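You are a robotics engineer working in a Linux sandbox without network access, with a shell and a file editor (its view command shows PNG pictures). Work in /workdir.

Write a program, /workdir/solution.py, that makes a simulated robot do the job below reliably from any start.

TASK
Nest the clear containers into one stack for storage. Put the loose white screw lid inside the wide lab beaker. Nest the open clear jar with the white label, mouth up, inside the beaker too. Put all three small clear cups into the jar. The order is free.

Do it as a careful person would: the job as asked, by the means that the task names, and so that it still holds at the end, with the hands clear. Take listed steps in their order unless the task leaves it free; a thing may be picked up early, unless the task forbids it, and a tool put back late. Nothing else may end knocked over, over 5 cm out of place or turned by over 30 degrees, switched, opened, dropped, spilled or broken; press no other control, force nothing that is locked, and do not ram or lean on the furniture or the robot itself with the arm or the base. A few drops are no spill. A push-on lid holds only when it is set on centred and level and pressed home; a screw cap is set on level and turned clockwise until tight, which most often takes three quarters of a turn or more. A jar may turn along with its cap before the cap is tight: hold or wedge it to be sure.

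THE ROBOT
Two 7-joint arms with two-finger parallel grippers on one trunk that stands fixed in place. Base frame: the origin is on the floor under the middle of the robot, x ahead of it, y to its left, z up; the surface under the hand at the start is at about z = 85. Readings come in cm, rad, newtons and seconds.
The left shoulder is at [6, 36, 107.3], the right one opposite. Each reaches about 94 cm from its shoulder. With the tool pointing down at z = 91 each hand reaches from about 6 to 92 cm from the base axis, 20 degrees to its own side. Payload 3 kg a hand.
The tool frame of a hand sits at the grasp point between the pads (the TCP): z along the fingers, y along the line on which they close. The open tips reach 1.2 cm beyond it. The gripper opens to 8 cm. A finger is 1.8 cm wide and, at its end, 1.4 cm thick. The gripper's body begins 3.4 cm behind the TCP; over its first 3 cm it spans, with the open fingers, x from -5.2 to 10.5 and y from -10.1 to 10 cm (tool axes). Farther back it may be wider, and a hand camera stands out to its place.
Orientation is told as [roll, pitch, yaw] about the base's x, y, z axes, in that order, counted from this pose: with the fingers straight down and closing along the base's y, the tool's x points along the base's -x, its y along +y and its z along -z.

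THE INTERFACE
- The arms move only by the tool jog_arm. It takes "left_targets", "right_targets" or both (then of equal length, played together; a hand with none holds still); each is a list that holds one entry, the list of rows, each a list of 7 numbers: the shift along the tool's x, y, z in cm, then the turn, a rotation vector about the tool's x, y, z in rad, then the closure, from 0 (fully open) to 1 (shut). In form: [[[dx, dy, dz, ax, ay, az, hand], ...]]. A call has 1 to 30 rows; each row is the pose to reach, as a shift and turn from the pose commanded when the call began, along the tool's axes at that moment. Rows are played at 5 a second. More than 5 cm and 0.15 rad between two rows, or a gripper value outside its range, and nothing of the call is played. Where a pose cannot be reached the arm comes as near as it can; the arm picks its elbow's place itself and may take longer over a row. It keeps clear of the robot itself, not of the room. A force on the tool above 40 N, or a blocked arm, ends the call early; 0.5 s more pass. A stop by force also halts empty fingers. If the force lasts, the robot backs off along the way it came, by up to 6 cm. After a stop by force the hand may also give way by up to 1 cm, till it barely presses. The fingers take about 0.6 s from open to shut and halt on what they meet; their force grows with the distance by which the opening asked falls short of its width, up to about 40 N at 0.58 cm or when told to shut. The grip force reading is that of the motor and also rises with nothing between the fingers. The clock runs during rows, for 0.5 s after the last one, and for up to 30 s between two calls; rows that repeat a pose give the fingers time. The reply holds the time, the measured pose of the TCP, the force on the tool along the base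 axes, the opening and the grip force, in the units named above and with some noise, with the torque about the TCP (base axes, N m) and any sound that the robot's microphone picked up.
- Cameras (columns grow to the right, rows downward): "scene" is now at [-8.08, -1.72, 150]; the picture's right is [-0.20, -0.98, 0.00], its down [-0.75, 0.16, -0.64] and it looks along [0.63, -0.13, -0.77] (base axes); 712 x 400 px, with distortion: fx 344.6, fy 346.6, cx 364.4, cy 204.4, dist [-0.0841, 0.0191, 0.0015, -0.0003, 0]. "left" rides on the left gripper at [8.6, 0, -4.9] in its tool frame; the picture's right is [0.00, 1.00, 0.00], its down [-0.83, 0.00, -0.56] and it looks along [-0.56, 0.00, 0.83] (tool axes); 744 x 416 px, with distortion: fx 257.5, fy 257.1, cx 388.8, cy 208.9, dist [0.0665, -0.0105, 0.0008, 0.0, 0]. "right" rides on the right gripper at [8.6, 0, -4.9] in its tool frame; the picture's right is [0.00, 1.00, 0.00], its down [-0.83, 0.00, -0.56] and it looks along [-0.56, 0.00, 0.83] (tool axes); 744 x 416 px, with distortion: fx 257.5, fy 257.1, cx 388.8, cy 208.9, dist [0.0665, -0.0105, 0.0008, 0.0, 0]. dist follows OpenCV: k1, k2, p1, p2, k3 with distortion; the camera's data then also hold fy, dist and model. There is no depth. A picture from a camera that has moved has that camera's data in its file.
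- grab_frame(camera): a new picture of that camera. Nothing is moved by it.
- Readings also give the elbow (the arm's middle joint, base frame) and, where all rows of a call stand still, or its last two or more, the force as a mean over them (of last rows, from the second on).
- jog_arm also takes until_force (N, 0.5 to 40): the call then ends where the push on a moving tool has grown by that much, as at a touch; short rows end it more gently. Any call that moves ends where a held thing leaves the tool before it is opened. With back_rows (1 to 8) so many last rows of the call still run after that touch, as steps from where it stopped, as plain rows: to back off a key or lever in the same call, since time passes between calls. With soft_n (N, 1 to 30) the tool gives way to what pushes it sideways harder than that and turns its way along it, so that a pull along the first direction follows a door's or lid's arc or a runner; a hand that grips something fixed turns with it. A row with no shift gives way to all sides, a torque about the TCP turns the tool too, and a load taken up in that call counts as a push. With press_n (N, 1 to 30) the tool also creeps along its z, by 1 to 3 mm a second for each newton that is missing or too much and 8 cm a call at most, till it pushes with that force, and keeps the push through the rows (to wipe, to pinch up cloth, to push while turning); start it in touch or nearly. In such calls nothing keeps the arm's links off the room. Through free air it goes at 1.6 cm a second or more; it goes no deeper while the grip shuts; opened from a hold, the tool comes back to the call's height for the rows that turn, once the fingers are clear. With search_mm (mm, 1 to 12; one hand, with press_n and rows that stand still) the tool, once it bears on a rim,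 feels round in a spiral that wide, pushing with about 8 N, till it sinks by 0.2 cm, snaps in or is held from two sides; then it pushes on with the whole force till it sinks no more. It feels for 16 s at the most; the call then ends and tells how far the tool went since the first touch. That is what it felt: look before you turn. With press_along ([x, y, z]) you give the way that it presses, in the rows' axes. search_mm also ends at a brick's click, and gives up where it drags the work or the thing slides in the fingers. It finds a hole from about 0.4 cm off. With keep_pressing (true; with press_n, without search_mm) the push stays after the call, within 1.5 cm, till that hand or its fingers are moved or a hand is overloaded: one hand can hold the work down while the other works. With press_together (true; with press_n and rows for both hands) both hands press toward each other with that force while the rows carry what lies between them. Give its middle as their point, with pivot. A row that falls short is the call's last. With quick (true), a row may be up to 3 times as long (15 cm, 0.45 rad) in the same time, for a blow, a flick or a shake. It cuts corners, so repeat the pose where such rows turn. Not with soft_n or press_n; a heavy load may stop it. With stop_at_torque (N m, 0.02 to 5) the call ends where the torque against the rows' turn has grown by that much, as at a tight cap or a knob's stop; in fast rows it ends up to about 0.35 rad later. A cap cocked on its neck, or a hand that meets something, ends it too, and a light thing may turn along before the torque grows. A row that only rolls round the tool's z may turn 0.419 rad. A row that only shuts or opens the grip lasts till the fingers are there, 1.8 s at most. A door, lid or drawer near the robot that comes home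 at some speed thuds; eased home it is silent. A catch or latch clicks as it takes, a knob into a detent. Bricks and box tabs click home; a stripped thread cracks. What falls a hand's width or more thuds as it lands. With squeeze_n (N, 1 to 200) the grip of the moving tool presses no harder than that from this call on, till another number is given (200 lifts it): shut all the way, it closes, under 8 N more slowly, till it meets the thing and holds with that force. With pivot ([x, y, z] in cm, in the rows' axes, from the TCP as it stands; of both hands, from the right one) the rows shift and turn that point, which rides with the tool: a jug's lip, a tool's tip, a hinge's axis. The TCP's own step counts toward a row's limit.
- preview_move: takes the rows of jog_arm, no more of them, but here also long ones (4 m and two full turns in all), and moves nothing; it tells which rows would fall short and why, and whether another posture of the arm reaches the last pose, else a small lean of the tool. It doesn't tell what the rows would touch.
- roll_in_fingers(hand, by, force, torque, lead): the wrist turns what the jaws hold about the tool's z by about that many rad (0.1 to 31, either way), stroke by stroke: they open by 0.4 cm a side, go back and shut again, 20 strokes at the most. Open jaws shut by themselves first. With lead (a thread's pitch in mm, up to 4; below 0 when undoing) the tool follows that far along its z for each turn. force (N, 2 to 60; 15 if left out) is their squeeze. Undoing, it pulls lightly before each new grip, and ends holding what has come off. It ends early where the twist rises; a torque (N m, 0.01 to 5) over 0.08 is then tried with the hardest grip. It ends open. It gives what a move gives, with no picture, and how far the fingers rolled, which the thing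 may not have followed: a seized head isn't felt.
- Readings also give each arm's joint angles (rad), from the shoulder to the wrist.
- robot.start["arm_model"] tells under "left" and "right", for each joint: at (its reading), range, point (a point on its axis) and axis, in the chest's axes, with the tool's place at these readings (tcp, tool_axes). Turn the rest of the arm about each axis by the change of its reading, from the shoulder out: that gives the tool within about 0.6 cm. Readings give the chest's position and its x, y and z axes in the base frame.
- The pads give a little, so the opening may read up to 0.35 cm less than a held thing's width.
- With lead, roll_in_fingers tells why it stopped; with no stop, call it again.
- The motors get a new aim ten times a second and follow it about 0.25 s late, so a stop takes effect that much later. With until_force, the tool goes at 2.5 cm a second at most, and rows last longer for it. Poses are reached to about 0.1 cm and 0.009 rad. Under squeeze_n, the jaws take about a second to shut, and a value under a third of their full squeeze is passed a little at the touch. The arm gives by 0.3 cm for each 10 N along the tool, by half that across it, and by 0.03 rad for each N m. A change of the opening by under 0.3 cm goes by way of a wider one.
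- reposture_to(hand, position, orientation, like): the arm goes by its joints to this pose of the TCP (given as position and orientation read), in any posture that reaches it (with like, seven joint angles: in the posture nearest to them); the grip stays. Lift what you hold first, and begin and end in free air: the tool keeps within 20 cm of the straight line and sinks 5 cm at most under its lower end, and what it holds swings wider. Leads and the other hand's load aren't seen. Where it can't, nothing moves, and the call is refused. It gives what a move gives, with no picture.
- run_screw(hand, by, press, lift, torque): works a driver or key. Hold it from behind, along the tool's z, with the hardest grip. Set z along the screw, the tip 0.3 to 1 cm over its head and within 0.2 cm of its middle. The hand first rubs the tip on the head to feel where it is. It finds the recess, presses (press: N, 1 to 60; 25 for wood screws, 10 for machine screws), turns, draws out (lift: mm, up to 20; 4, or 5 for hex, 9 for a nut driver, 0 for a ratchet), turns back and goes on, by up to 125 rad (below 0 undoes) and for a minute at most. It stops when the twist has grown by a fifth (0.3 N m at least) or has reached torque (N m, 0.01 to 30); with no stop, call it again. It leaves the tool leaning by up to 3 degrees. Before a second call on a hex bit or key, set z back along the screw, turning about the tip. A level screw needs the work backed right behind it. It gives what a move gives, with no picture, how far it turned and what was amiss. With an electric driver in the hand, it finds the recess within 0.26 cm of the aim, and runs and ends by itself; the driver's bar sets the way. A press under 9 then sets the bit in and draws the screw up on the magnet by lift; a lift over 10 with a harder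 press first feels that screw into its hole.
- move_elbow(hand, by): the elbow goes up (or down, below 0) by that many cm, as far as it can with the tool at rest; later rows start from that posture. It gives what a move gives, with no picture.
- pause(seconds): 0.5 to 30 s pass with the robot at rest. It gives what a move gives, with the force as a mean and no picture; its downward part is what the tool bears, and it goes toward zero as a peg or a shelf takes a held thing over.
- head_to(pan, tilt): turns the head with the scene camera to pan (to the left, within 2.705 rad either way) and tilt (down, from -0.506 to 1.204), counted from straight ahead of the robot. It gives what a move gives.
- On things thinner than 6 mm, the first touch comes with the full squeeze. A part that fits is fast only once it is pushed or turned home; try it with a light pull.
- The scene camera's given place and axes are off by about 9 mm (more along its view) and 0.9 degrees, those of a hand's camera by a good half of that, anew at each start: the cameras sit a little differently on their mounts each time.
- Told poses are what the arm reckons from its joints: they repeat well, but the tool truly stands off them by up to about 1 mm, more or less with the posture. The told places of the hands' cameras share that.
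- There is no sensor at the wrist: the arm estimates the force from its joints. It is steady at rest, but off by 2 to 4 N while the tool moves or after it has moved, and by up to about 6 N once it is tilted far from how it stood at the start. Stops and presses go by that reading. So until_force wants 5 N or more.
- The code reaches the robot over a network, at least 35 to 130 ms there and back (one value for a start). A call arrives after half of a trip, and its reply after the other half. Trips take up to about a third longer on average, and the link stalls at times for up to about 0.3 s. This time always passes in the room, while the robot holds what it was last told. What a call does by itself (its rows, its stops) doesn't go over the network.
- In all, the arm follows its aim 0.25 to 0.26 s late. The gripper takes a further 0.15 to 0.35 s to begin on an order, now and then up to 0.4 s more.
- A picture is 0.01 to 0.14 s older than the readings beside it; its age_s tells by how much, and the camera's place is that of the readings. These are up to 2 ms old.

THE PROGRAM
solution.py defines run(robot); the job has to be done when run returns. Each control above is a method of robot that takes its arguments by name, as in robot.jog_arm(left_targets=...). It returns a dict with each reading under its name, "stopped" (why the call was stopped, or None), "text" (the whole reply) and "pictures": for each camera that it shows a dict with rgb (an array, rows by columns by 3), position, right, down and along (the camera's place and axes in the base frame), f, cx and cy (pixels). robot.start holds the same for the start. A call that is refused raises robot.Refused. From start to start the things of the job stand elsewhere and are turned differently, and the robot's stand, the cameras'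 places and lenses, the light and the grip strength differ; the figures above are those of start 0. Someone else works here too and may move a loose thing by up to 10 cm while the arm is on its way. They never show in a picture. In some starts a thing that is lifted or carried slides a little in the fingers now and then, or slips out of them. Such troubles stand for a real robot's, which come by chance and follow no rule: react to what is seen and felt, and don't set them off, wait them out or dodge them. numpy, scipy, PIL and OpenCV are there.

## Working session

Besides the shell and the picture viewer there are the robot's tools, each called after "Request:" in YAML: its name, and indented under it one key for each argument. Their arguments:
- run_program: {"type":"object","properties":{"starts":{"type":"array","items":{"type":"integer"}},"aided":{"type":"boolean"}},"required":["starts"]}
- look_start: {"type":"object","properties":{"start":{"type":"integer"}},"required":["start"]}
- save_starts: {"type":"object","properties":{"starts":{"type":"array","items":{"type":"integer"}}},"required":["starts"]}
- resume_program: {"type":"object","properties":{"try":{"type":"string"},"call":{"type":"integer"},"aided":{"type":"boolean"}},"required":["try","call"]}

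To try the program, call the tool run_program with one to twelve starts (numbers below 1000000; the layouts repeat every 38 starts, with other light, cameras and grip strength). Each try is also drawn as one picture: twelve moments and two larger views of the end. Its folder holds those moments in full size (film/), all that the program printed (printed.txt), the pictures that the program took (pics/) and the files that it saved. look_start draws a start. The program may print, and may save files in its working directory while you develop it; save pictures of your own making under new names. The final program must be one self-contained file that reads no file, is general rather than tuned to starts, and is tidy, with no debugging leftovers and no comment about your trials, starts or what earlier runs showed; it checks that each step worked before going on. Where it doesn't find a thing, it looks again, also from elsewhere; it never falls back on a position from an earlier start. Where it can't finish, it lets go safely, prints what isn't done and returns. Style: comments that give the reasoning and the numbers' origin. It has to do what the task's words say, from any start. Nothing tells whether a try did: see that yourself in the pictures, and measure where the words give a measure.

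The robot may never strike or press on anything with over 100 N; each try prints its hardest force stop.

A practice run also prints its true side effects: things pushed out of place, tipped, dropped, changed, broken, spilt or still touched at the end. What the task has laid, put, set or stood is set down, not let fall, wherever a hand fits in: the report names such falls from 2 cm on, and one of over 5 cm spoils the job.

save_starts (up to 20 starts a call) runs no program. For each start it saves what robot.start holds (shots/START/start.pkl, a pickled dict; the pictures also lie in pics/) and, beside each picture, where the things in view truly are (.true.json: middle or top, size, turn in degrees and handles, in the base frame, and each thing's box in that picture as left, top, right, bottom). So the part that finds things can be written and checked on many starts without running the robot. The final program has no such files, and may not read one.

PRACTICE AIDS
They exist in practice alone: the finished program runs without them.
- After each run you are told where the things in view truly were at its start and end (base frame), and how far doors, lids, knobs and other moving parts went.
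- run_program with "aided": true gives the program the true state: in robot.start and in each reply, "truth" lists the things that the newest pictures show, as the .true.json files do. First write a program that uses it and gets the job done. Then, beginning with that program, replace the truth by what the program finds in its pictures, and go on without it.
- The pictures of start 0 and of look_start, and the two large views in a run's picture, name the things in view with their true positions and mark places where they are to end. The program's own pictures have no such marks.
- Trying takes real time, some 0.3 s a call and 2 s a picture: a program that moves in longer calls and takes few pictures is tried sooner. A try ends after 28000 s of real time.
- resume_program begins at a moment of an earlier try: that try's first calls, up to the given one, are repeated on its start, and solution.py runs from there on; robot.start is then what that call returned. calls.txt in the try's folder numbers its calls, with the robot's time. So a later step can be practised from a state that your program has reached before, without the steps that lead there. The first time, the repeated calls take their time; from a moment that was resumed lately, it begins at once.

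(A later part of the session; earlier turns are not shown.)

```bash
cd /workdir && sed -n 380,730p src/g_job.py
```

```text
        dimly = 0.7 * LID.convincing  # from so close, the beaker's rim and wall hide part of its edge
        if self.lid_in_beaker(views).score < dimly:
            views = self.look_round(arm, self.beaker.top, nearest=9.0)
        if self.lid_in_beaker(views).score < dimly:
            raise Trouble("the lid is not to be seen in the beaker")
        self.lid, self.lid_is_in = None, True

    def jar_into_beaker(self):
        self.set_down(self.take_to_beaker(self.jar, JAR_NECK, self.jar_in_beaker.centre[2]))

    def cups_into_jar(self):
        for _ in range(30):
            if self.seated == 3:
                return
            if self.seated == self.nested and not self.cups:
                raise Trouble("not all cups are to be seen")
            if self.side_grip is None:
                if self.squared is None or apart(self.squared, self.jar.centre) > 0.5:
                    self.squared = None
                    self.choose_work_places()
                # While both hands are free, bring over the cups that the right one could not take later.
                if any(self.make_handy(cup) for cup in self.awkward_cups(self.work_place)):
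                    continue
            if self.squared is None:
                self.square_jar()
            elif self.seated == self.nested:
                self.next_cup_into_jar()
            elif self.hold_jar(0.0):
                self.seat_top_cup()
        raise Trouble("the cups don't get into the jar")

    def next_cup_into_jar(self):
        def plan(cup):
            return self.grip_from_above(cup, CUP_HOLD, self.room(cup, jar_held_at=self.squared))

        best = max(map(plan, self.cups), key=lambda grip: grip.merit)
        if not best:
            if not any(self.make_handy(cup) for cup in self.cups):
                self.dig_out(self.cups[0])
        elif self.hold_jar(JAR_LEAN if self.nested < 2 else 0.0):
            mouth = self.measure_mouth()
            grip = self.take(best.thing, lambda: plan(best.thing), on_flats=True)
            if grip:
                self.drop_in(grip, mouth)

    def awkward_cups(self, jar_place):
        """Those that the right hand could not take beside the held jar, even with the other cups gone."""
        room = self.room(self.jar, *self.cups, jar_held_at=jar_place)
        return [cup for cup in self.cups if not self.grip_from_above(cup, CUP_HOLD, room)]

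    def make_handy(self, cup):
        """Stand a cup in an open place. If it has fallen and no hand can right it in one go, lay it there first."""
        def on_its_side():
            # A cup on its head can be tipped by 72 degrees before the hand meets the bench; it falls the rest.
            axes = [axis for angle in deg([90, 135, 180, 225, 270])
                    for axis in (CUP.lying(angle), np.append(np.sin(deg(72)) * heading(angle), -np.cos(deg(72))))]
            return [Thing(CUP, np.append(place.centre[:2], CUP.resting(axis)), axis)
                    for place in self.open_places(cup)[:3] for axis in axes]

        if self.relocate(cup, lambda: self.open_places(cup)):
            return True
        before = replace(cup)
        if cup.upright or not (self.relocate(cup, on_its_side) or self.draw_clear(cup)):
            return False
        seen = self.inspect(cup)
        if not seen or (apart(seen[0].centre, before.centre) < 1 and seen[0].axis @ before.axis > 0.95):
            raise Trouble("the fallen cup did not come to lie as it should")
        self.cups[self.cups.index(cup)] = seen[0]
        return True

    def draw_clear(self, cup):
        """Rest the finger tips on a fallen cup and draw it from where no finger fits beside it. False if none can."""
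        room = self.room(cup)
        ways = 5.0 * spokes(UP, 18)
        ends, halfway = cup.centre + ways, cup.centre + ways / 2
        space = np.min([room.distance(ends), room.distance(halfway) + 2, self.bench.inside(ends) + 1], axis=0)
        way = ways[np.argmax(np.minimum(space, 7) - 0.2 * ways[:, 0])]  # toward the robot, other things being equal
        raised = replace(cup, centre=cup.centre + 2.8 * UP)  # the tips end 1.2 below the TCP and 1.5 above the axis
        rests = [Grip(arm, raised, STRADDLE, tilt, headroom=4.0).best_spin(room)
                 for arm in self.arms for tilt in FINE_TILTS]
        for rest in sorted(filter(None, rests), key=lambda rest: -rest.merit):
            arm, end = rest.arm, rest.position + way
            if arm.reaches(end + 4 * UP, rest.axes) and arm.clearance(room, end, rest.axes, hand_points(2)) > ENOUGH:
                arm.open(rest.opening)
                self.travel(arm, rest.position + 3 * UP, rest.axes)
                arm.move_exactly(rest.position + 1.5 * UP)
                arm.feel(-2.5 * UP)
                arm.feel(way, force=15.0)
                arm.shift(4 * UP, step=1.0)
                self.park(arm)
                cup.centre = cup.centre + way
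                return True
        return False

    @staticmethod
    def left_hand_at(spot):
        """Points of the left hand as it comes to hold and to lean the jar there."""
        points = np.append(spot[:2], BENCH + SIDE_GRIP_HEIGHT) + hand_points(8.0) @ SIDE_GRIP.T
        foot = np.append(spot[:2], BENCH)
        return np.vstack([points, foot + (points - foot) @ leaning((0, JAR_LEAN)).T])

    def choose_work_places(self):
        """Places along the front edge where the left hand can hold the jar, the right one can get above it,
        and few cups have to be moved for that."""
        def rate(room):
            for y in np.arange(-22.0, 7.0, 2.0):
                place = np.array([self.bench.front + WORK_DEPTH, y, BENCH + JAR.height / 2])
                mouth = place + JAR.height / 2 * UP
                clear = min(room.distance(self.left_hand_at(place)).min(),
                            room.distance(place - 3 * UP) - JAR.top_radius - 1)
                if clear > ENOUGH and self.room_to_rub(room, mouth, -1) and self.right.reaches(mouth + 10 * UP, DOWN):
                    yield min(clear, 3.0) - 0.04 * abs(y + 6) - len(self.awkward_cups(place)), Thing(JAR, place)

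        rated = list(rate(self.room(self.jar))) or list(rate(self.room(self.jar, *self.cups)))
        if not rated:
            raise Trouble("there is no place to hold the jar")
        self.work_places = [place for _, place in sorted(rated, key=lambda entry: -entry[0])[:3]]

    @property
    def work_place(self):
        """Where the jar is held, or is going to be."""
        if self.squared is not None:
            return self.squared
        return next((place.centre for place in self.work_places), None)

    def square_jar(self):
        """Stand the jar at the front edge with two flats facing left and right."""
        def plan():
            room = self.room_round(self.jar)
            grips = (self.grip_from_above(self.jar, hold, room) for hold in self.holds(self.jar))
            return next(filter(None, grips), None)

        self.clear_hands()
        grip = self.take(self.jar, plan, on_flats=True)
        if grip:
            self.bring(grip, self.work_places[0], every=round(2 * np.pi / grip.hold.flats / SPIN_STEP))
            views = self.look_round(self.right, self.jar.top) + self.look_round(self.right, self.jar.top, (0, 180), 12)
            calibrate(self.right.camera, views, [self.jar])  # now also from as close as it has to work
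            self.jar = self.convinced(*search(views, JAR, *around(self.jar.centre, 1.5)))
            self.squared = self.jar.centre.copy()
        # Out of the right hand's reach from straight above, it is first brought nearer.
        elif not self.relocate(self.jar, lambda: self.work_places):
            self.dig_out(self.jar)

    def hold_jar(self, lean):
        """Have the left hand hold the jar at this lean. False if the jar has been moved meanwhile."""
        arm = self.left
        if self.side_grip is None:
            self.clear_hands()
            place = self.side_grip = np.append(self.jar.centre[:2], BENCH + SIDE_GRIP_HEIGHT)
            arm.open(8.0)
            arm.move(SIDE_GRIP_ENTRY, SIDE_GRIP)
            arm.move(place + [-11, 0, 2])
            arm.move_exactly(place + [-4.5, 0, 0.8])
            self.right.open(8.0)
            self.travel(self.right, self.jar.top + [2, -6, 10], tool_axes(deg(90)))
            if self.find_again(self.right, self.jar) > 0.5:
                self.clear_hands()
                return False
            self.squared, place = self.jar.centre.copy(), np.append(self.jar.centre[:2], place[2])
            if arm.feel(place - arm.position, force=8.0, step=0.5):
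                raise Trouble("the left hand met something on its way to the jar")
            arm.move_exactly(place)
            if abs(arm.shut(25.0) - JAR_BODY.width) > 0.35:
                raise Trouble("the left hand missed the jar")
            self.side_grip = arm.aim[0]
        elif lean != self.jar_lean:
            self.travel(self.right, self.jar.top + 10 * UP, tool_axes(deg(90)))
        self.lean_jar(lean)
        return True

    def lean_jar(self, lean):
        """Tip the jar about the right edge of its foot, which stays on the bench."""
        if lean != self.jar_lean:
            edge = np.append(self.squared[:2] - [0, JAR.foot_radius], BENCH)
            tips = [leaning((0, angle)) for angle in np.linspace(self.jar_lean, lean, 6)[1:]]
            self.jar_lean = lean
            self.jar.centre, self.jar.axis = edge + tips[-1] @ (self.squared - edge), tips[-1] @ UP
            why = self.left.play([(edge + tip @ (self.side_grip - edge), tip @ SIDE_GRIP) for tip in tips])
            if why:
                raise Trouble(f"the left hand stopped: {why}")

    def clear_hands(self):
        """Stand the jar up and let it go, and park both hands."""
        if self.side_grip is not None:
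            self.park(self.right)
            self.lean_jar(0.0)
            self.left.open(8.0)
            place, self.side_grip = self.side_grip, None
            self.left.move(place + [-11, 0, 2], step=2.0)
            self.left.move(SIDE_GRIP_ENTRY)
        for arm in self.arms:
            self.park(arm)

    def measure_mouth(self):
        """Where the middle of the held jar's mouth is, from its collar as seen from two sides."""
        views = self.look_round(self.right, self.jar.top, (180, 90, -90))
        if refine(views, self.jar, np.eye(3), 0.3).score < 1.5 * JAR.convincing:  # the hand may be shading it
            views += self.look_round(self.right, self.jar.top, (180, 90, -90), 12)
        seen = self.convinced(refine(views, self.jar, np.eye(3), 0.3))
        self.jar.centre = seen.centre
        return seen.top

    def drop_in(self, grip, mouth):
        """Lower the held cup into the jar's neck as far as the fingers can follow, and let it go."""
        arm, cup = self.right, grip.thing
        lean = CUP_LEAN if self.jar_lean else 0.0
        spin = deg(18)  # half a flat round from the pads there is a corner

        def pose(height, lean):
            axes = tool_axes(spin, (0, lean))
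            return mouth - axes @ [grip.aside, 0, height], axes

        # At 4.7 cm the cup's foot is 1 cm above the mouth; at 1.7 the finger tips are 0.5 cm above it.
        above, inside = pose(4.7, (lean + self.jar_lean) / 2), pose(1.7, lean)
        try:
            self.travel(arm, above[0] + UP, above[1], self.room(cup))
            arm.move_exactly(*above)
            self.check_load(arm)
            if not arm.feel(inside[0] - above[0], inside[1], step=0.4):
                arm.move_exactly(*inside)
            self.check_load(arm)
        finally:
            # A cup that slips out here may have fallen in. It counts till a look finds it elsewhere.
            self.nested += bool(apart(arm.position, mouth) < 3)
        arm.open(5.2)
        self.cups.remove(cup)
        arm.move(*pose(5.0, lean), step=2.0)

    def seat_top_cup(self):
        """A cup may hang in the neck, or perch on the rim of the one below. Feel for that and put it right."""
        mouth = self.measure_mouth()
        if self.nested == 3:
            self.press_home(mouth)
        else:
            # The cup below lies toward the right, where the jar leaned, so the first strokes go that way.
            strokes = [(-1, 0, 30), (-1, -30, 0), (-1, 60, -60), (1, 0, 0), (1, 45, -45), (-1, 15, -15)]
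            while self.cup_in_neck(mouth):
                if not strokes:
                    raise Trouble("a cup sticks in the jar's neck")
                side, *angles = strokes.pop(0)
                for angle in deg(angles):
                    self.rub_down(mouth, side, angle)
        self.seated = self.nested

    def finger_into_neck(self, mouth, side, opening, out, depth):
        """Put one finger in, its pad facing left (side 1) or right and so far out from the middle.
        The other one stays outside. False if something is in the way."""
        arm = self.right
        place = mouth + [0, side * (opening / 2 + out), 1.2 - depth]
        self.travel(arm, place + (depth + 2.5) * UP, OVER_THE_NECK)
        arm.open(opening)
        arm.move_exactly(place + (depth + 0.6) * UP)
        return not arm.feel(-(depth + 0.6) * UP, step=0.5)

    def cup_in_neck(self, mouth):
        """Pinch the neck's wall above the collar: that reads 0.48 cm alone, and 0.9 with a cup's wall."""
        arm = self.right
        found = not self.finger_into_neck(mouth, -1, 1.8, 1.1, 1.0) or arm.shut(5.0) > 0.68
        arm.open(1.8)
        arm.shift(3 * UP)
        return found

    @staticmethod
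    def room_to_rub(room, mouth, side):
        """Whether the hand is clear at the end of a stroke."""
        return room.clearance(mouth + [0, side * 4.7, -1.3], OVER_THE_NECK, hand_points(6.0)) > 0.5

    def rub_down(self, mouth, side, angle):
        """Press the cup against the neck, lift it off its perch so that its foot swings over, and draw it down."""
        arm = self.right
        if not self.room_to_rub(Room(self.bench, self.things(self.jar), np.empty((0, 3))), mouth, side):
            return
        if self.finger_into_neck(mouth, side, 6.0, 0.7, 1.3):
            middle = arm.aim[0]
            arm.shift(np.array([np.sin(angle), side * np.cos(angle), 0]), step=0.4)  # 0.4 cm past contact: 5 N
            arm.shift(0.35 * UP, step=0.2)
            arm.feel(-1.5 * UP, force=10.0)
            arm.move(np.append(middle[:2], arm.position[2] + 0.1))
        arm.shift(4 * UP, step=1.5)

    def press_home(self, mouth):
        """The third cup ends in the neck. Press on its rim till the three are nested tight."""
        arm = self.right
        self.travel(arm, mouth + 6.0 * UP, OVER_THE_NECK)
        arm.open(2.6)  # the tips then span the rim without entering the cup
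        arm.move_exactly(mouth + 5.0 * UP)
        arm.feel(-3.5 * UP)
        place, axes = arm.aim
        circling = [(place + np.append(0.06 * heading(step * np.pi / 2), 0), axes) for step in range(30)]
        arm.play(circling, press_n=14.0)
        proud = arm.position[2] - 1.2 - mouth[2]
        arm.shift(4 * UP, step=1.0)
        arm.aim = arm.position, arm.aim[1]
        if proud > 1.7:
            raise Trouble(f"the last cup stands {proud:.1f} cm out of the jar")

    # ---- all together

    def undone(self):
        if self.beaker is None or self.jar is None:
            return ["all of it: the things were not found"]
        return ["the lid is not in the beaker"] * (not self.lid_is_in) \
            + [f"only {self.seated} of the 3 cups sit in the jar"] * (self.seated < 3) \
            + ["the jar is not in the beaker"] * (not self.jar_is_in) \
            + ["the beaker is not back at its place"] * bool(self.beaker_home)

    def work(self):
        self.put_beaker_back()
        if not self.lid_is_in:
            self.lid_into_beaker()
        self.cups_into_jar()
        if not self.jar_is_in:
            self.jar_into_beaker()

    def let_go(self):
        """Set back what a hand holds, which may have slid 2 cm down in the fingers, and clear the hands."""
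        for arm in self.arms:
            if arm.grip:
                arm.play([arm.aim] * 12)  # fingers that have lost their load take 2 s to close
            if arm.grip and arm.width > 2.5:
                grip, arm.grip = arm.grip, replace(arm.grip, hold=replace(arm.grip.hold, width=arm.width))
                arm.shift(2 * UP)
                self.travel(arm, grip.position + 4 * UP, grip.axes, self.room(grip.thing))
                arm.feel(-4.3 * UP)
                arm.open(grip.opening)
                arm.shift((grip.hold.bite + 3.0) * UP, step=2.0)
            arm.grip = None
        self.clear_hands()


def run(robot):
    job, troubles = Job(robot), []
    for _ in range(12):
        try:
            job.let_go()
            if troubles and troubles.count(troubles[-1]) > 3:
                break
            job.take_stock()
            if not job.undone():
                print("Done.")
                return
            job.work()
        except (Trouble, robot.Refused) as trouble:
            troubles.append(str(trouble))
            print("Looking again:", trouble)
    with contextlib.suppress(Trouble, robot.Refused):
        job.let_go()
    print("Not done:", "; ".join(job.undone()) or "the last check")
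```

```bash
cd /workdir && cat src/a_head.py src/f_plan.py
```

```text
"""Nest the clear containers: lid into the beaker, three cups into the jar, jar into the beaker.

Lengths are in cm and angles in rad, in the base frame unless said otherwise.
"""
import contextlib
import itertools
from dataclasses import dataclass, field, replace

import cv2
import numpy as np
from scipy import ndimage, optimize
from scipy.spatial.transform import Rotation

BENCH = 85.0                                  # height of the bench top, from the task
UP = np.array([0.0, 0.0, 1.0])
DOWN = np.diag([-1.0, 1.0, -1.0])             # tool axes at orientation zero, from the task
deg = np.radians


class Trouble(Exception):
    """A step did not work out; a fresh look and another try may help."""


# ---------------------------------------------------------------- geometry

def turn(vector):
    return Rotation.from_rotvec(vector).as_matrix()


def unit(vector):
    return vector / np.linalg.norm(vector, axis=-1, keepdims=True)


def wrap(angle, period=2 * np.pi):
    return (angle + period / 2) % period - period / 2


def heading(angle):
    return np.stack([np.cos(angle), np.sin(angle)], -1)


def apart(a, b):
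    """Distance over the bench, without the height."""
    return np.linalg.norm(np.asarray(a)[..., :2] - np.asarray(b)[..., :2], axis=-1)


def grid(xs, ys, step, z):
    """A table of points over the given ranges; the first index runs along x."""
    x, y = np.meshgrid(*(np.arange(low, high + step / 2, step) for low, high in (xs, ys)), indexing="ij")
    return np.stack([x, y, np.full_like(x, z)], -1)


def leaning(lean):
    """The turn that swings 'straight down' toward lean (x, y) by the length of lean."""
    return turn(np.asarray(lean) @ [[0.0, -1.0, 0.0], [1.0, 0.0, 0.0]])


def tool_axes(spin=0.0, lean=(0.0, 0.0)):
    """Fingers down, spun about the vertical, then leaned."""
    return leaning(lean) @ turn(spin * UP) @ DOWN


def spin_and_lean(axes):
    """The inverse of tool_axes; also for a stack of axes."""
    fingers = axes[..., 2]
    toward = np.arctan2(fingers[..., 1], fingers[..., 0])
    lean = np.arccos(np.clip(-fingers[..., 2], -1, 1))[..., None] * heading(toward)
    closing = (np.swapaxes(leaning(lean), -1, -2) @ axes)[..., 1]
    return np.arctan2(-closing[..., 0], closing[..., 1]), lean


# ---------------------------------------------------------------- choosing grips

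@dataclass(frozen=True)
class Hold:
    """One way to hold a thing."""
    bite: float          # how far the finger tips reach below its top
    width: float         # what the gripper reads there, within 0.35 cm
    squeeze: float       # N
    flats: int = 0       # the wall is a polygon with so many flats
    may_turn: bool = True


LID_HOLD = Hold(1.15, 5.12, 15)
CUP_HOLD = Hold(1.5, 3.7, 15, 10)
JAR_BODY = Hold(3.6, 5.45, 20, 12)   # the surest hold, as deep as the gripper's body allows
JAR_NECK = Hold(1.0, 4.55, 25, 12)   # in the beaker the jar's mouth ends only 1.2 cm above the rim
STRADDLE = Hold(3.0, 0.0, 0)         # no grip: the tips, a little apart, rest on a lying cup
BEAKER_HOLD = Hold(3.0, 7.0, 20, may_turn=False)
HOLDS = {LID: [LID_HOLD], CUP: [CUP_HOLD], JAR: [JAR_BODY, JAR_NECK], BEAKER: [BEAKER_HOLD]}

SPIN_STEP = deg(6)  # divides the 36 degrees between a cup's flats and the 30 between the jar's
SPINS = turn(np.arange(60)[:, None] * SPIN_STEP * UP)
# Small tilts add reach. The larger ones take a thing that lies on its side or stands on its head.
TILTS = np.unique(deg(np.outer([0, 10, 17, 22, 27, 33, 42, 60, 82, 105, 153, 160], [1, -1])))
FINE_TILTS = deg(np.arange(-117, 118, 3))
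ENOUGH, PLENTY = 0.8, 2.2  # clearance of the hand: the least to go by, and where more is no better


@dataclass
class Grip:
    """A pose of a hand on a thing. tilt is the angle between the fingers and the thing's axis."""
    arm: Arm
    thing: Thing
    hold: Hold
    tilt: float
    roll: float = 0.0       # sideways lean; a cup's taper allows 8 degrees
    headroom: float = 12.0  # how far the hand has to be able to rise from there
    axes: np.ndarray = None
    merit: float = -np.inf
    aside: float = 0.0      # how far along the tool's x the thing sits off the TCP

    def __bool__(self):
        return bool(self.merit > -np.inf)

    @property
    def opening(self):
        return min(self.hold.width + 1.8, 8.0)

    @property
    def level(self):
        """Of the TCP above the thing's centre. The tips are 1.2 cm beyond it and 0.9 cm to each side."""
        along = np.cos(self.tilt)
        if along > -0.5:  # keep a lying cup's rim on the pads: squeezed by its taper alone, it creeps out
            along = abs(along)
        return self.thing.shape.height / 2 - self.hold.bite + 1.2 * along + 0.9 * abs(np.sin(self.tilt))

    @property
    def position(self):
        return self.thing.centre + self.level * self.thing.axis

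    def load(self):
        """Points of the thing in the tool frame."""
        shape, axis = self.thing.shape, tool_axes(0, (self.tilt, self.roll)).T @ UP
        return np.vstack([spokes(axis, 16) * shape.top_radius + (z - self.level) * axis
                          for z in np.linspace(-shape.height / 2, shape.height / 2, 6)])

    def best_spin(self, room, swing=0, every=1):
        """This grip at its best spin about the thing's axis, taking every so many steps,
        and with room to swing by so many steps each way."""
        axis = self.thing.axis
        frame = leaning(-np.arccos(np.clip(axis[2], -1, 1)) * heading(np.arctan2(axis[1], axis[0])))
        axes = frame @ SPINS @ tool_axes(0, (self.tilt, self.roll))
        # The fingers point downward and close about level; the hand also has to come from and leave upward.
        fit = ((axes[:, 2, 2] < -0.5) & (np.abs(axes[:, 2, 1]) < 0.25)
               & self.arm.reaches(self.position, axes) & self.arm.reaches(self.position + self.headroom * UP, axes))
        merit = np.full(len(axes), -np.inf)
        if fit.any():
            body = hand_points(self.opening + 0.4)
            merit[fit] = np.minimum(self.arm.clearance(room, self.position, axes[fit], body), PLENTY)
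        merit = ndimage.minimum_filter1d(merit, 2 * swing + 1, mode="wrap")
        skipped = np.arange(len(axes)) % (every if self.hold.may_turn else len(axes)) > 0
        merit[(merit < ENOUGH) | skipped] = -np.inf
        # Other things being equal: the camera toward the robot, and the hand upright.
        merit -= 0.1 * np.abs(spin_and_lean(axes)[0]) + 1.5 * np.arccos(np.clip(-axes[:, 2, 2], -1, 1))
        return replace(self, axes=axes[merit.argmax()], merit=merit.max())


def plan_route(arm, goal, room, pitfalls):
    """Stops on a way up, across and down to a pose, or None.

    A load goes low, so that it would not fall far if it slipped, and keeps off the bench's edges and the
    pitfalls. An empty hand keeps above beaker and jar, wherever they may have been moved to.
    """
    start, body = arm.aim, arm.body()
    ends, length = np.array([start[0], goal[0]]), apart(start[0], goal[0])
    if arm.grip:  # what is held by its top goes high enough to fall clear of the fingers
        wanted = arm.grip.position[2] + (3.0 if arm.grip.hold.bite < 2 else 1.6)
    else:
        wanted = ends[:, 2].min() if length < 3 else max(ends[:, 2].min(), 102.0)
    halfway = arm.line(start, goal, coarse=0.1)
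    place, turned = halfway[len(halfway) // 2]
    detours = [(0, []), (10, [(np.array([room.bench.front - 8, pose[0][1]]), pose[1]) for pose in (start, goal)])]
    detours += [(2 + far / 3, [(place[:2] + far * heading(angle), turned)])
                for far in (7, 14) for angle in deg(np.arange(0, 360, 60))]
    detours += [(12, [(end[:2] + 9 * heading(angle), axes)])  # straight out of a tight place, or into it
                for end, axes in (start, goal) for angle in deg(np.arange(90, 271, 30))]
    heights = [*np.arange(ends[:, 2].min(), 125, 1.5), ends[:, 2].max(), max(wanted, ends[:, 2].min())]
    best, least = None, np.inf
    for cost, via, z in sorted(((cost + abs(z - wanted), via, z) for cost, via in detours for z in heights),
                               key=lambda option: option[0]):
        if cost >= least:
            break
        stops = [(np.append(place[:2], z), turned) for place, turned in (start, *via, goal)]
        poses = [pose for a, b in zip(stops, stops[1:]) for pose in [a] + arm.line(a, b, coarse=0.4)]
        places, turns = (np.array(part) for part in zip(*poses))
        between = places[apart(places[:, None], ends).min(axis=1) > 3]
        over_a_pitfall = any((apart(between, pitfall) < 6).any() for pitfall in pitfalls)
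        if arm.grip and (over_a_pitfall or (room.bench.inside(between) < 2).any()):
            cost += 25
        if cost < least and arm.reaches(places, turns, margin=0.3).all():
            clear = arm.clearance(room, places, turns, body).min()
            cost += 15 * max(1.6 - clear, 0)
            if clear > 0.3 and cost < least:
                best, least = stops + [goal], cost
    return best


def plan_carry(thing, goals, arms, holds, room, room_at_goal=None):
    """The best grip that can both take a thing and set it down as one of the goals, and that goal.

    Holds and goals are listed best first. Where no usual grip fits, finer ones are tried.
    """
    rolls = deg([0, 5, -5, 10, -10]) if thing.shape is CUP and thing.upright else [0.0]
    usual, tight = itertools.product(TILTS, [0.0], [12.0]), itertools.product(FINE_TILTS, rolls, [6.0])
    for ways in usual, tight:
        options = []
        for arm, (rank, hold), way in itertools.product(arms, enumerate(holds), ways):
            pick = Grip(arm, thing, hold, *way).best_spin(room)
            if pick and pick.axes[2, 2] < -0.7:  # leaned by over 45 degrees, its camera would not see the mat
                for order, goal in enumerate(goals):
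                    put = replace(pick, thing=goal).best_spin(room_at_goal or room)
                    options.append((pick.merit + put.merit - rank - 0.08 * order, pick, put))
        for merit, pick, put in sorted(options, key=lambda option: -option[0])[:12]:
            if merit > -np.inf and all(grip.arm.could_move(grip.position, grip.axes, min(grip.headroom, 10))
                                       for grip in (pick, put)):
                return pick, put.thing
    return None, None
```

```bash
cd /workdir && ls runs/078_start12 && awk '$1>=195 && $1<=275' runs/078_start12/trace.txt | cut -c1-130
```

```text
calls.txt
film
film.png
pics
printed.txt
solution.py
trace.txt
views.pkl
195 r 45.01 -37.99 100.46 s-0 l-0,0 w7.94 f-1,-0,2 e-1 travel<take<relocate 
196 r 80.91 -8.92 100.54 s-10 l1,2 w7.94 f-1,1,2 e-7 travel<take<relocate 
197 r 80.93 -8.85 94.46 s-10 l1,2 w7.94 f-2,0,2 e-5 travel<take<relocate 
198 r 80.94 -8.82 94.41 s-10 l1,2 w7.94 f-1,0,2 e-5 shift<find_again<take 
199 r 80.94 -8.82 94.42 s-10 l1,2 w7.94 f-1,1,2 e-5 _look<find_again<take 
201 r 80.94 -8.82 94.41 s-10 l1,2 w5.54 f-1,1,1 e-5 open<take<relocate 
202 r 80.90 -8.84 89.11 s-10 l1,2 w5.54 f-1,0,1 e-6 move_exactly<take<relocate 
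203 r 80.91 -8.84 86.90 s-10 l1,2 w5.54 f-1,-0,1 e-6 feel<take<relocate 
204 r 80.91 -8.84 86.90 s-10 l1,2 w5.54 f-1,-1,1 e-6 move_exactly<take<relocate 
205 r 80.91 -8.84 86.91 s-10 l1,2 w3.74 f-1,-0,1 e-6 shut<take<relocate 
206 r 80.93 -8.85 87.75 s-10 l1,2 w3.74 f-1,2,-0 e-6 shift<take<relocate 
208 r 80.94 -8.84 92.22 s-10 l1,2 w3.74 f-2,-2,1 e-6 travel<bring<relocate 
209 r 74.49 -23.20 92.28 s-90 l-0,-1 w3.74 f1,-2,1 e7 travel<bring<relocate 
210 r 74.52 -23.17 88.60 s-90 l0,-1 w3.74 f-2,-1,2 e7 travel<bring<relocate 
211 r 74.53 -23.21 88.55 s-90 l0,-1 w3.74 f-1,-0,2 e7 move_exactly<set_down<bring 
212 r 74.55 -23.21 86.93 s-90 l0,-1 w3.74 f-1,1,2 e7 feel<set_down<bring stopped in row 7 (right hand): the force on the tool chan
213 r 74.56 -23.22 87.13 s-90 l0,-1 w3.74 f-1,0,1 e7 shift<set_down<bring 
214 r 74.56 -23.22 87.14 s-90 l0,-1 w5.52 f-1,0,1 e7 open<set_down<bring 
215 r 74.52 -23.24 91.63 s-90 l0,-1 w5.52 f-2,-1,0 e7 shift<set_down<bring 
216 r 74.54 -23.16 102.00 s-90 l0,-1 w5.52 f-3,1,0 e6 travel<park<relocate 
217 r 44.89 -37.88 102.13 s-0 l-0,-0 w5.52 f-2,0,2 e-7 travel<park<relocate 
218 r 44.93 -37.80 112.15 s-0 l-0,-0 w5.52 f-2,0,0 e-8 travel<park<relocate 
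219 r 44.98 -37.75 120.13 s-0 l-0,-0 w5.52 f-1,-0,-0 e-9 go_home<park<relocate 
221 r 44.99 -37.97 119.96 s-0 l-0,0 w8.01 f-0,-1,1 e-1 open<look_round<inspect 
222 r 44.97 -37.96 102.01 s-0 l-0,0 w8.01 f-2,-0,4 e-1 travel<look_round<inspect 
223 r 74.52 -24.82 101.97 s-180 l-0,-0 w8.01 f-1,1,2 e-3 travel<look_round<inspect 
224 r 74.45 -24.83 93.82 s-180 l-0,-0 w8.01 f-1,1,3 e-3 travel<look_round<inspect 
225 r 74.48 -24.82 93.73 s-180 l-0,-0 w8.01 f-0,-0,1 e-3 _look<look_round<inspect 
227 r 74.49 -24.84 93.71 s90 l0,0 w8.01 f-1,-0,1 e6 travel<look_round<inspect 
228 r 74.49 -24.80 93.70 s90 l0,0 w8.01 f-3,1,1 e6 _look<look_round<inspect 
230 r 74.54 -24.74 93.73 s-0 l0,0 w8.01 f-2,1,2 e17 travel<look_round<inspect 
231 r 74.53 -24.75 93.71 s-0 l0,0 w8.01 f-2,-1,2 e17 _look<look_round<inspect 
233 r 74.51 -24.72 93.66 s-90 l0,0 w8.01 f-0,-0,2 e28 travel<look_round<inspect 
234 r 74.52 -24.72 93.70 s-90 l0,0 w8.01 f-0,0,2 e28 _look<look_round<inspect 
237 r 74.54 -24.76 102.02 s-90 l0,-0 w8.01 f-0,-1,-0 e16 travel<park<inspect 
238 r 44.94 -38.03 101.95 s0 l-0,0 w8.01 f-0,0,2 e-15 travel<park<inspect 
239 r 44.96 -38.00 112.00 s-0 l-0,0 w8.01 f-2,-1,1 e-17 travel<park<inspect 
240 r 45.03 -38.02 120.00 s-0 l-0,0 w8.01 f-1,1,1 e-19 go_home<park<inspect 
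244 r 45.01 -37.97 119.96 s-0 l0,-0 w8.01 f-2,0,0 e-1 open<take<relocate 
245 r 45.00 -37.97 102.01 s-0 l0,0 w8.01 f-1,-2,2 e-1 travel<take<relocate 
246 r 74.36 -23.25 101.98 s-90 l-0,0 w8.01 f-2,-1,0 e-2 travel<take<relocate 
247 r 74.29 -23.18 94.46 s-90 l0,0 w8.01 f-2,-0,2 e-2 travel<take<relocate 
248 r 74.31 -23.23 94.43 s-90 l0,0 w8.01 f-2,0,2 e-2 shift<find_again<take 
249 r 74.32 -23.22 94.44 s-90 l0,0 w8.01 f-1,0,2 e-2 _look<find_again<take 
251 r 74.32 -23.23 94.43 s-90 l0,0 w5.50 f-1,1,1 e-2 open<take<relocate 
252 r 74.34 -23.30 89.09 s-90 l0,0 w5.50 f-2,0,2 e-2 move_exactly<take<relocate 
253 r 74.35 -23.30 86.91 s-90 l0,0 w5.50 f0,0,2 e-2 feel<take<relocate 
254 r 74.35 -23.30 86.94 s-90 l0,0 w5.50 f1,0,1 e-2 move_exactly<take<relocate 
255 r 74.35 -23.30 86.94 s-90 l0,0 w3.74 f-0,-0,1 e-2 shut<take<relocate 
256 r 74.38 -23.30 87.73 s-90 l0,0 w3.74 f-1,1,1 e-2 shift<take<relocate 
258 r 74.32 -23.32 89.89 s-90 l0,0 w3.74 f-2,0,0 e-2 travel<bring<relocate 
259 r 74.44 -23.21 89.95 s-90 l0,0 w3.74 f-2,-0,1 e-2 travel<bring<relocate 
260 r 74.50 -23.22 88.55 s-90 l0,0 w3.74 f-3,1,2 e-2 travel<bring<relocate 
261 r 74.50 -23.22 88.53 s-90 l0,0 w3.74 f-2,2,2 e-2 move_exactly<set_down<bring 
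262 r 74.53 -23.23 86.92 s-90 l0,0 w3.74 f-0,-1,2 e-2 feel<set_down<bring stopped in row 7 (right hand): the force on the tool cha
263 r 74.54 -23.24 87.14 s-90 l0,0 w3.74 f-1,-0,0 e-2 shift<set_down<bring 
264 r 74.54 -23.24 87.15 s-90 l0,0 w5.54 f-1,0,0 e-2 open<set_down<bring 
265 r 74.50 -23.27 91.62 s-90 l0,0 w5.54 f-1,0,2 e-2 shift<set_down<bring 
266 r 74.46 -23.22 101.92 s-90 l0,0 w5.54 f-2,-1,-2 e-1 travel<park<relocate 
267 r 44.90 -37.95 101.97 s0 l0,0 w5.54 f-1,0,0 e-1 travel<park<relocate 
268 r 44.90 -37.99 112.01 s-0 l0,0 w5.54 f-0,0,2 e-2 travel<park<relocate 
269 r 44.99 -38.02 120.05 s-0 l0,0 w5.54 f-0,-1,-1 e-2 go_home<park<relocate 
270 r 44.97 -38.01 119.98 s-0 l0,0 w8.01 f-0,-2,1 e-2 open<look_round<inspect 
271 r 44.96 -37.98 102.04 s-0 l-0,0 w8.01 f1,-2,2 e-1 travel<look_round<inspect 
272 r 74.44 -24.88 102.00 s180 l-0,0 w8.01 f-2,-1,1 e-2 travel<look_round<inspect 
273 r 74.50 -24.84 93.76 s-180 l0,0 w8.01 f-1,0,2 e-3 travel<look_round<inspect 
274 r 74.49 -24.83 93.71 s-180 l0,0 w8.01 f-1,1,1 e-3 _look<look_round<inspect 
```

```bash
cd /workdir && cat src/c_things.py | sed -n 1,110p; awk '$1>=105 && $1<=160' runs/078_start17/trace.txt | cut -c1-130
```

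```text
# ---------------------------------------------------------------- finding the things

@dataclass(frozen=True)
class Shape:
    """A round thing; sizes as the cameras and the grip measure them."""
    name: str
    height: float
    foot_radius: float
    top_radius: float
    mark_radius: float   # the circle that shows best: the lid's edge, the beaker's rim, the jar's white collar
    mark_height: float
    convincing: float    # the least score that counts as seen; bare bench and look-alikes stay below it

    def lying(self, angle):
        """Its axis when it lies on its side with the mouth toward angle."""
        return unit(np.append(heading(angle), (self.top_radius - self.foot_radius) / self.height))

    def resting(self, axis):
        """The height of its centre when it touches the bench with this axis."""
        across, along = np.hypot(*axis[:2]), axis[2] * self.height / 2
        return BENCH + max(self.foot_radius * across + along, self.top_radius * across - along)


LID = Shape("lid", 1.5, 2.6, 2.6, 2.64, 1.5, 0.4)
BEAKER = Shape("beaker", 9.5, 3.55, 3.55, 3.45, 9.5, 0.2)
JAR = Shape("jar", 8.8, 2.8, 2.8, 2.46, 7.43, 0.25)
CUP = Shape("cup", 4.0, 1.45, 2.02, 2.02, 4.0, 0.42)


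@dataclass(eq=False)
class Thing:
    shape: Shape
    centre: np.ndarray
    axis: np.ndarray = field(default_factory=UP.copy)  # from its foot to its mouth
    score: float = 0.0

    @property
    def top(self):
        return self.centre + self.axis * self.shape.height / 2

    @property
    def mark(self):
        return self.centre + self.axis * (self.shape.mark_height - self.shape.height / 2)

    @property
    def upright(self):
        return self.axis[2] > 0.9

    def distance(self, points, flat=False):
        """From points to the cylinder round the thing; flat takes them at the height of its centre."""
        way = (points - self.centre) * [1, 1, not flat]
        along = way @ self.axis
        across = np.linalg.norm(way - along[..., None] * self.axis, axis=-1)
        return np.hypot(np.maximum(np.abs(along) - self.shape.height / 2, 0),
                        np.maximum(across - self.shape.top_radius, 0))


def spokes(axis, count=32):
    """Unit vectors all round an axis."""
    first = unit(np.cross(axis, [1.0, 0.0, 0.0] if abs(axis[0]) < 0.7 else UP))
    angles = np.arange(count)[:, None] * 2 * np.pi / count
    return np.cos(angles) * first + np.sin(angles) * np.cross(axis, first)


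def outline(shape, centres, axis, eye, grow):
    """Points round the silhouette of a cone, grown by some cm, for each of many centres."""
    way = eye - centres
    up = way @ axis
    near = way - up[:, None] * axis
    distance = np.linalg.norm(near, axis=1) + 1e-6
    near = near / distance[:, None]
    middle, slope = (shape.top_radius + shape.foot_radius) / 2, (shape.top_radius - shape.foot_radius) / shape.height
    graze = np.arccos(np.clip((middle + slope * up) / distance, -0.99, 0.99))[:, None]
    # Each end shows the arc that faces away from the eye if the eye is beyond that end, else the near one.
    arc, side = np.linspace(-0.9, 0.9, 11), np.linspace(-0.7, 0.7, 3)
    angles = [np.where(end * up[:, None] > shape.height / 2, np.pi + arc * (np.pi - graze), arc * graze)
              for end in (-1, 1)] + [graze + 0 * side, -graze + 0 * side]
    levels = np.concatenate([-np.ones(11), np.ones(11), side, side]) * shape.height / 2
    angles = np.concatenate(angles, axis=1)[..., None]
    out = np.cos(angles) * near[:, None] + np.sin(angles) * np.cross(axis, near)[:, None]
    points = centres[:, None] + levels[:, None] * axis + (middle + slope * levels)[:, None] * out
    # Step off the outline square to the line of sight, so that the step shows at its full size.
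    sight = unit(points - eye)
    along = np.where(np.arange(len(levels))[:, None] < 22, np.cross(axis, out), axis + slope * out)
    normal = unit(np.cross(sight, along) + 1e-9)
    normal *= np.sign(((points - centres[:, None]) * normal).sum(axis=2, keepdims=True))
    return [points + normal * step for step in grow]


def evidence(view, shape, centres, axis, gap):
    """For each centre, how well each of some 30 probes bears the thing out: up to 1, NaN where unseen.

    gap is how far to each side of an edge the probes reach.
    """
    if shape is CUP:
        # A cup has no edge of its own, it only makes the mat behind it paler.
        inside, outside = map(view.paleness, outline(shape, centres, axis, view.position, (-gap, gap)))
        step = np.tanh((inside - outside) / 0.25) * (np.abs(outside) < 0.45)
        return step * np.clip((1.15 - inside) / 0.2, 0, 1) - 0.5 * (np.abs(inside) < 0.08)
    marks, rays = centres[:, None] + axis * (shape.mark_height - shape.height / 2), spokes(axis) * shape.mark_radius
    gap /= shape.mark_radius
    if shape is LID:
        inside, outside = (view.read(view.brightness, marks + rays * size) for size in (1 - gap, 1 + gap))
        white = view.paleness(marks + rays * 0.6) > 0.7
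        return np.tanh((inside - outside) / 0.5) * white
    # The jar's collar is a white line, the beaker's rim a dark one.
    inner, line, outer = (view.read(view.brightness, marks + rays * size) for size in (0.94 - gap, 1, 1.06 + gap))
    sign = 1 if shape is JAR else -1
    return np.tanh(np.maximum(np.minimum(sign * (line - inner), sign * (line - outer)), -0.05) / 0.2)

105 r 71.41 -36.20 91.93 s-0 l33,-0 w3.65 f-1,-0,-4 e0 travel<bring<relocate 
106 r 83.07 -36.73 92.02 s-169 l48,7 w3.65 f-2,1,-4 e-21 travel<bring<relocate 
108 r 83.04 -36.63 88.62 s-169 l48,7 w3.65 f-1,1,-3 e-12 travel<bring<relocate 
109 r 83.04 -36.65 88.63 s-169 l48,7 w3.65 f-2,1,-2 e-13 move_exactly<set_down<bring 
110 r 83.06 -36.65 86.82 s-169 l48,7 w3.62 f-1,1,1 e-12 feel<set_down<bring 
111 r 83.04 -36.63 86.87 s-169 l48,7 w3.62 f-1,1,-2 e-12 shift<set_down<bring 
112 r 83.04 -36.64 86.88 s-169 l48,7 w5.54 f-1,0,-3 e-12 open<set_down<bring 
113 r 83.05 -36.73 91.39 s-169 l48,7 w5.54 f-0,0,-3 e-14 shift<set_down<bring 
114 r 82.97 -36.68 102.09 s-169 l48,7 w5.54 f-2,-2,-4 e-20 travel<park<relocate 
116 r 44.89 -38.04 102.06 s-0 l0,-0 w5.54 f-2,-0,-3 e14 travel<park<relocate 
117 r 44.96 -38.06 112.02 s0 l0,-0 w5.54 f-1,1,-4 e17 travel<park<relocate 
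118 r 44.96 -38.03 120.03 s0 l0,-0 w5.54 f-2,0,-3 e18 go_home<park<relocate 
120 r 45.03 -38.04 120.00 s0 l-0,0 w1.83 f-2,-2,-2 e-1 open<work<run 
121 r 44.97 -37.99 98.46 s0 l-0,0 w1.83 f-0,0,-3 e-1 travel<work<run 
122 r 84.92 -36.32 98.50 s9 l-1,10 w1.83 f-1,-1,-3 e2 travel<work<run 
123 r 84.94 -36.32 92.50 s9 l-1,10 w1.83 f-3,-1,-2 e2 travel<work<run 
124 r 84.96 -36.32 91.11 s9 l-1,10 w1.83 f-0,0,-1 e2 move_exactly<work<run 
125 r 84.94 -36.35 90.92 s9 l-1,10 w1.83 f-1,0,-2 e2 move_exactly<work<run 
126 r 84.86 -36.35 90.99 s9 l-1,10 w1.83 f-1,0,-2 e1 move_exactly<work<run 
127 r 84.96 -36.26 91.02 s9 l-1,10 w1.83 f-1,0,-3 e1 move_exactly<work<run 
128 r 84.96 -36.33 89.95 s9 l-1,10 w1.83 f-2,0,-0 e1 feel<work<run stopped in row 7 (right hand): the force on the tool changed
129 r 84.96 -33.98 90.00 s8 l-1,10 w1.83 f0,-1,0 e1 feel<work<run 
130 r 84.93 -34.01 93.96 s9 l-1,10 w1.83 f-1,1,-4 e2 shift<work<run 
131 r 84.93 -34.01 99.89 s9 l-1,10 w1.83 f-3,-0,-2 e2 travel<park<work 
132 r 44.98 -37.97 99.97 s-0 l0,0 w1.83 f-2,0,-3 e-1 travel<park<work 
133 r 44.96 -38.00 112.06 s-0 l0,0 w1.83 f-0,-1,-4 e-1 travel<park<work 
134 r 45.07 -38.02 120.05 s-0 l0,0 w1.83 f-1,-0,-2 e-1 go_home<park<work 
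135 r 45.06 -38.02 120.03 s-0 l-0,0 w7.92 f-2,1,-2 e-1 open<look_round<inspect 
136 r 45.00 -37.96 99.71 s-0 l-0,0 w7.92 f-1,-0,-2 e-1 travel<look_round<inspect 
137 r 84.99 -33.98 99.67 s180 l-0,0 w7.92 f-2,-2,-2 e-10 travel<look_round<inspect 
138 r 85.03 -33.97 93.66 s180 l-0,0 w7.92 f-1,-1,-1 e-9 travel<look_round<inspect 
139 r 85.03 -33.96 93.69 s180 l-0,0 w7.92 f-1,-1,-2 e-9 _look<look_round<inspect 
141 r 85.02 -33.95 93.66 s90 l-0,0 w7.92 f-1,2,-3 e3 travel<look_round<inspect 
142 r 85.01 -33.93 93.64 s90 l-0,0 w7.92 f-2,1,-2 e3 _look<look_round<inspect 
144 r 85.00 -33.98 93.67 s-0 l0,0 w7.92 f-1,0,-1 e17 travel<look_round<inspect 
145 r 85.00 -33.96 93.68 s0 l-0,0 w7.92 f-1,0,-2 e17 _look<look_round<inspect 
147 r 85.00 -33.88 93.73 s-90 l-0,0 w7.92 f-1,0,-1 e28 travel<look_round<inspect 
148 r 84.98 -33.94 93.69 s-90 l-0,0 w7.92 f-2,1,-1 e28 _look<look_round<inspect 
151 r 84.98 -33.97 99.64 s-90 l-0,0 w7.92 f-1,1,-3 e24 travel<park<inspect 
153 r 45.02 -37.96 99.69 s-0 l0,0 w7.92 f0,1,-2 e-7 travel<park<inspect 
154 r 45.11 -38.03 112.00 s0 l0,0 w7.92 f-2,-1,-3 e-10 travel<park<inspect 
155 r 45.06 -38.04 120.02 s-0 l0,0 w7.92 f0,-0,-1 e-11 go_home<park<inspect 
157 r 44.95 -38.01 119.99 s0 l0,0 w1.83 f-1,0,-4 e-1 open<draw_clear<make_handy 
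158 r 44.92 -38.00 102.03 s-0 l0,0 w1.83 f-1,1,-2 e-1 travel<draw_clear<make_handy 
159 r 84.42 -35.43 101.97 s3 l6,11 w1.83 f-1,1,-2 e2 travel<draw_clear<make_handy 
160 r 84.49 -35.50 92.55 s3 l6,11 w1.83 f1,1,-3 e2 travel<draw_clear<make_handy 
```

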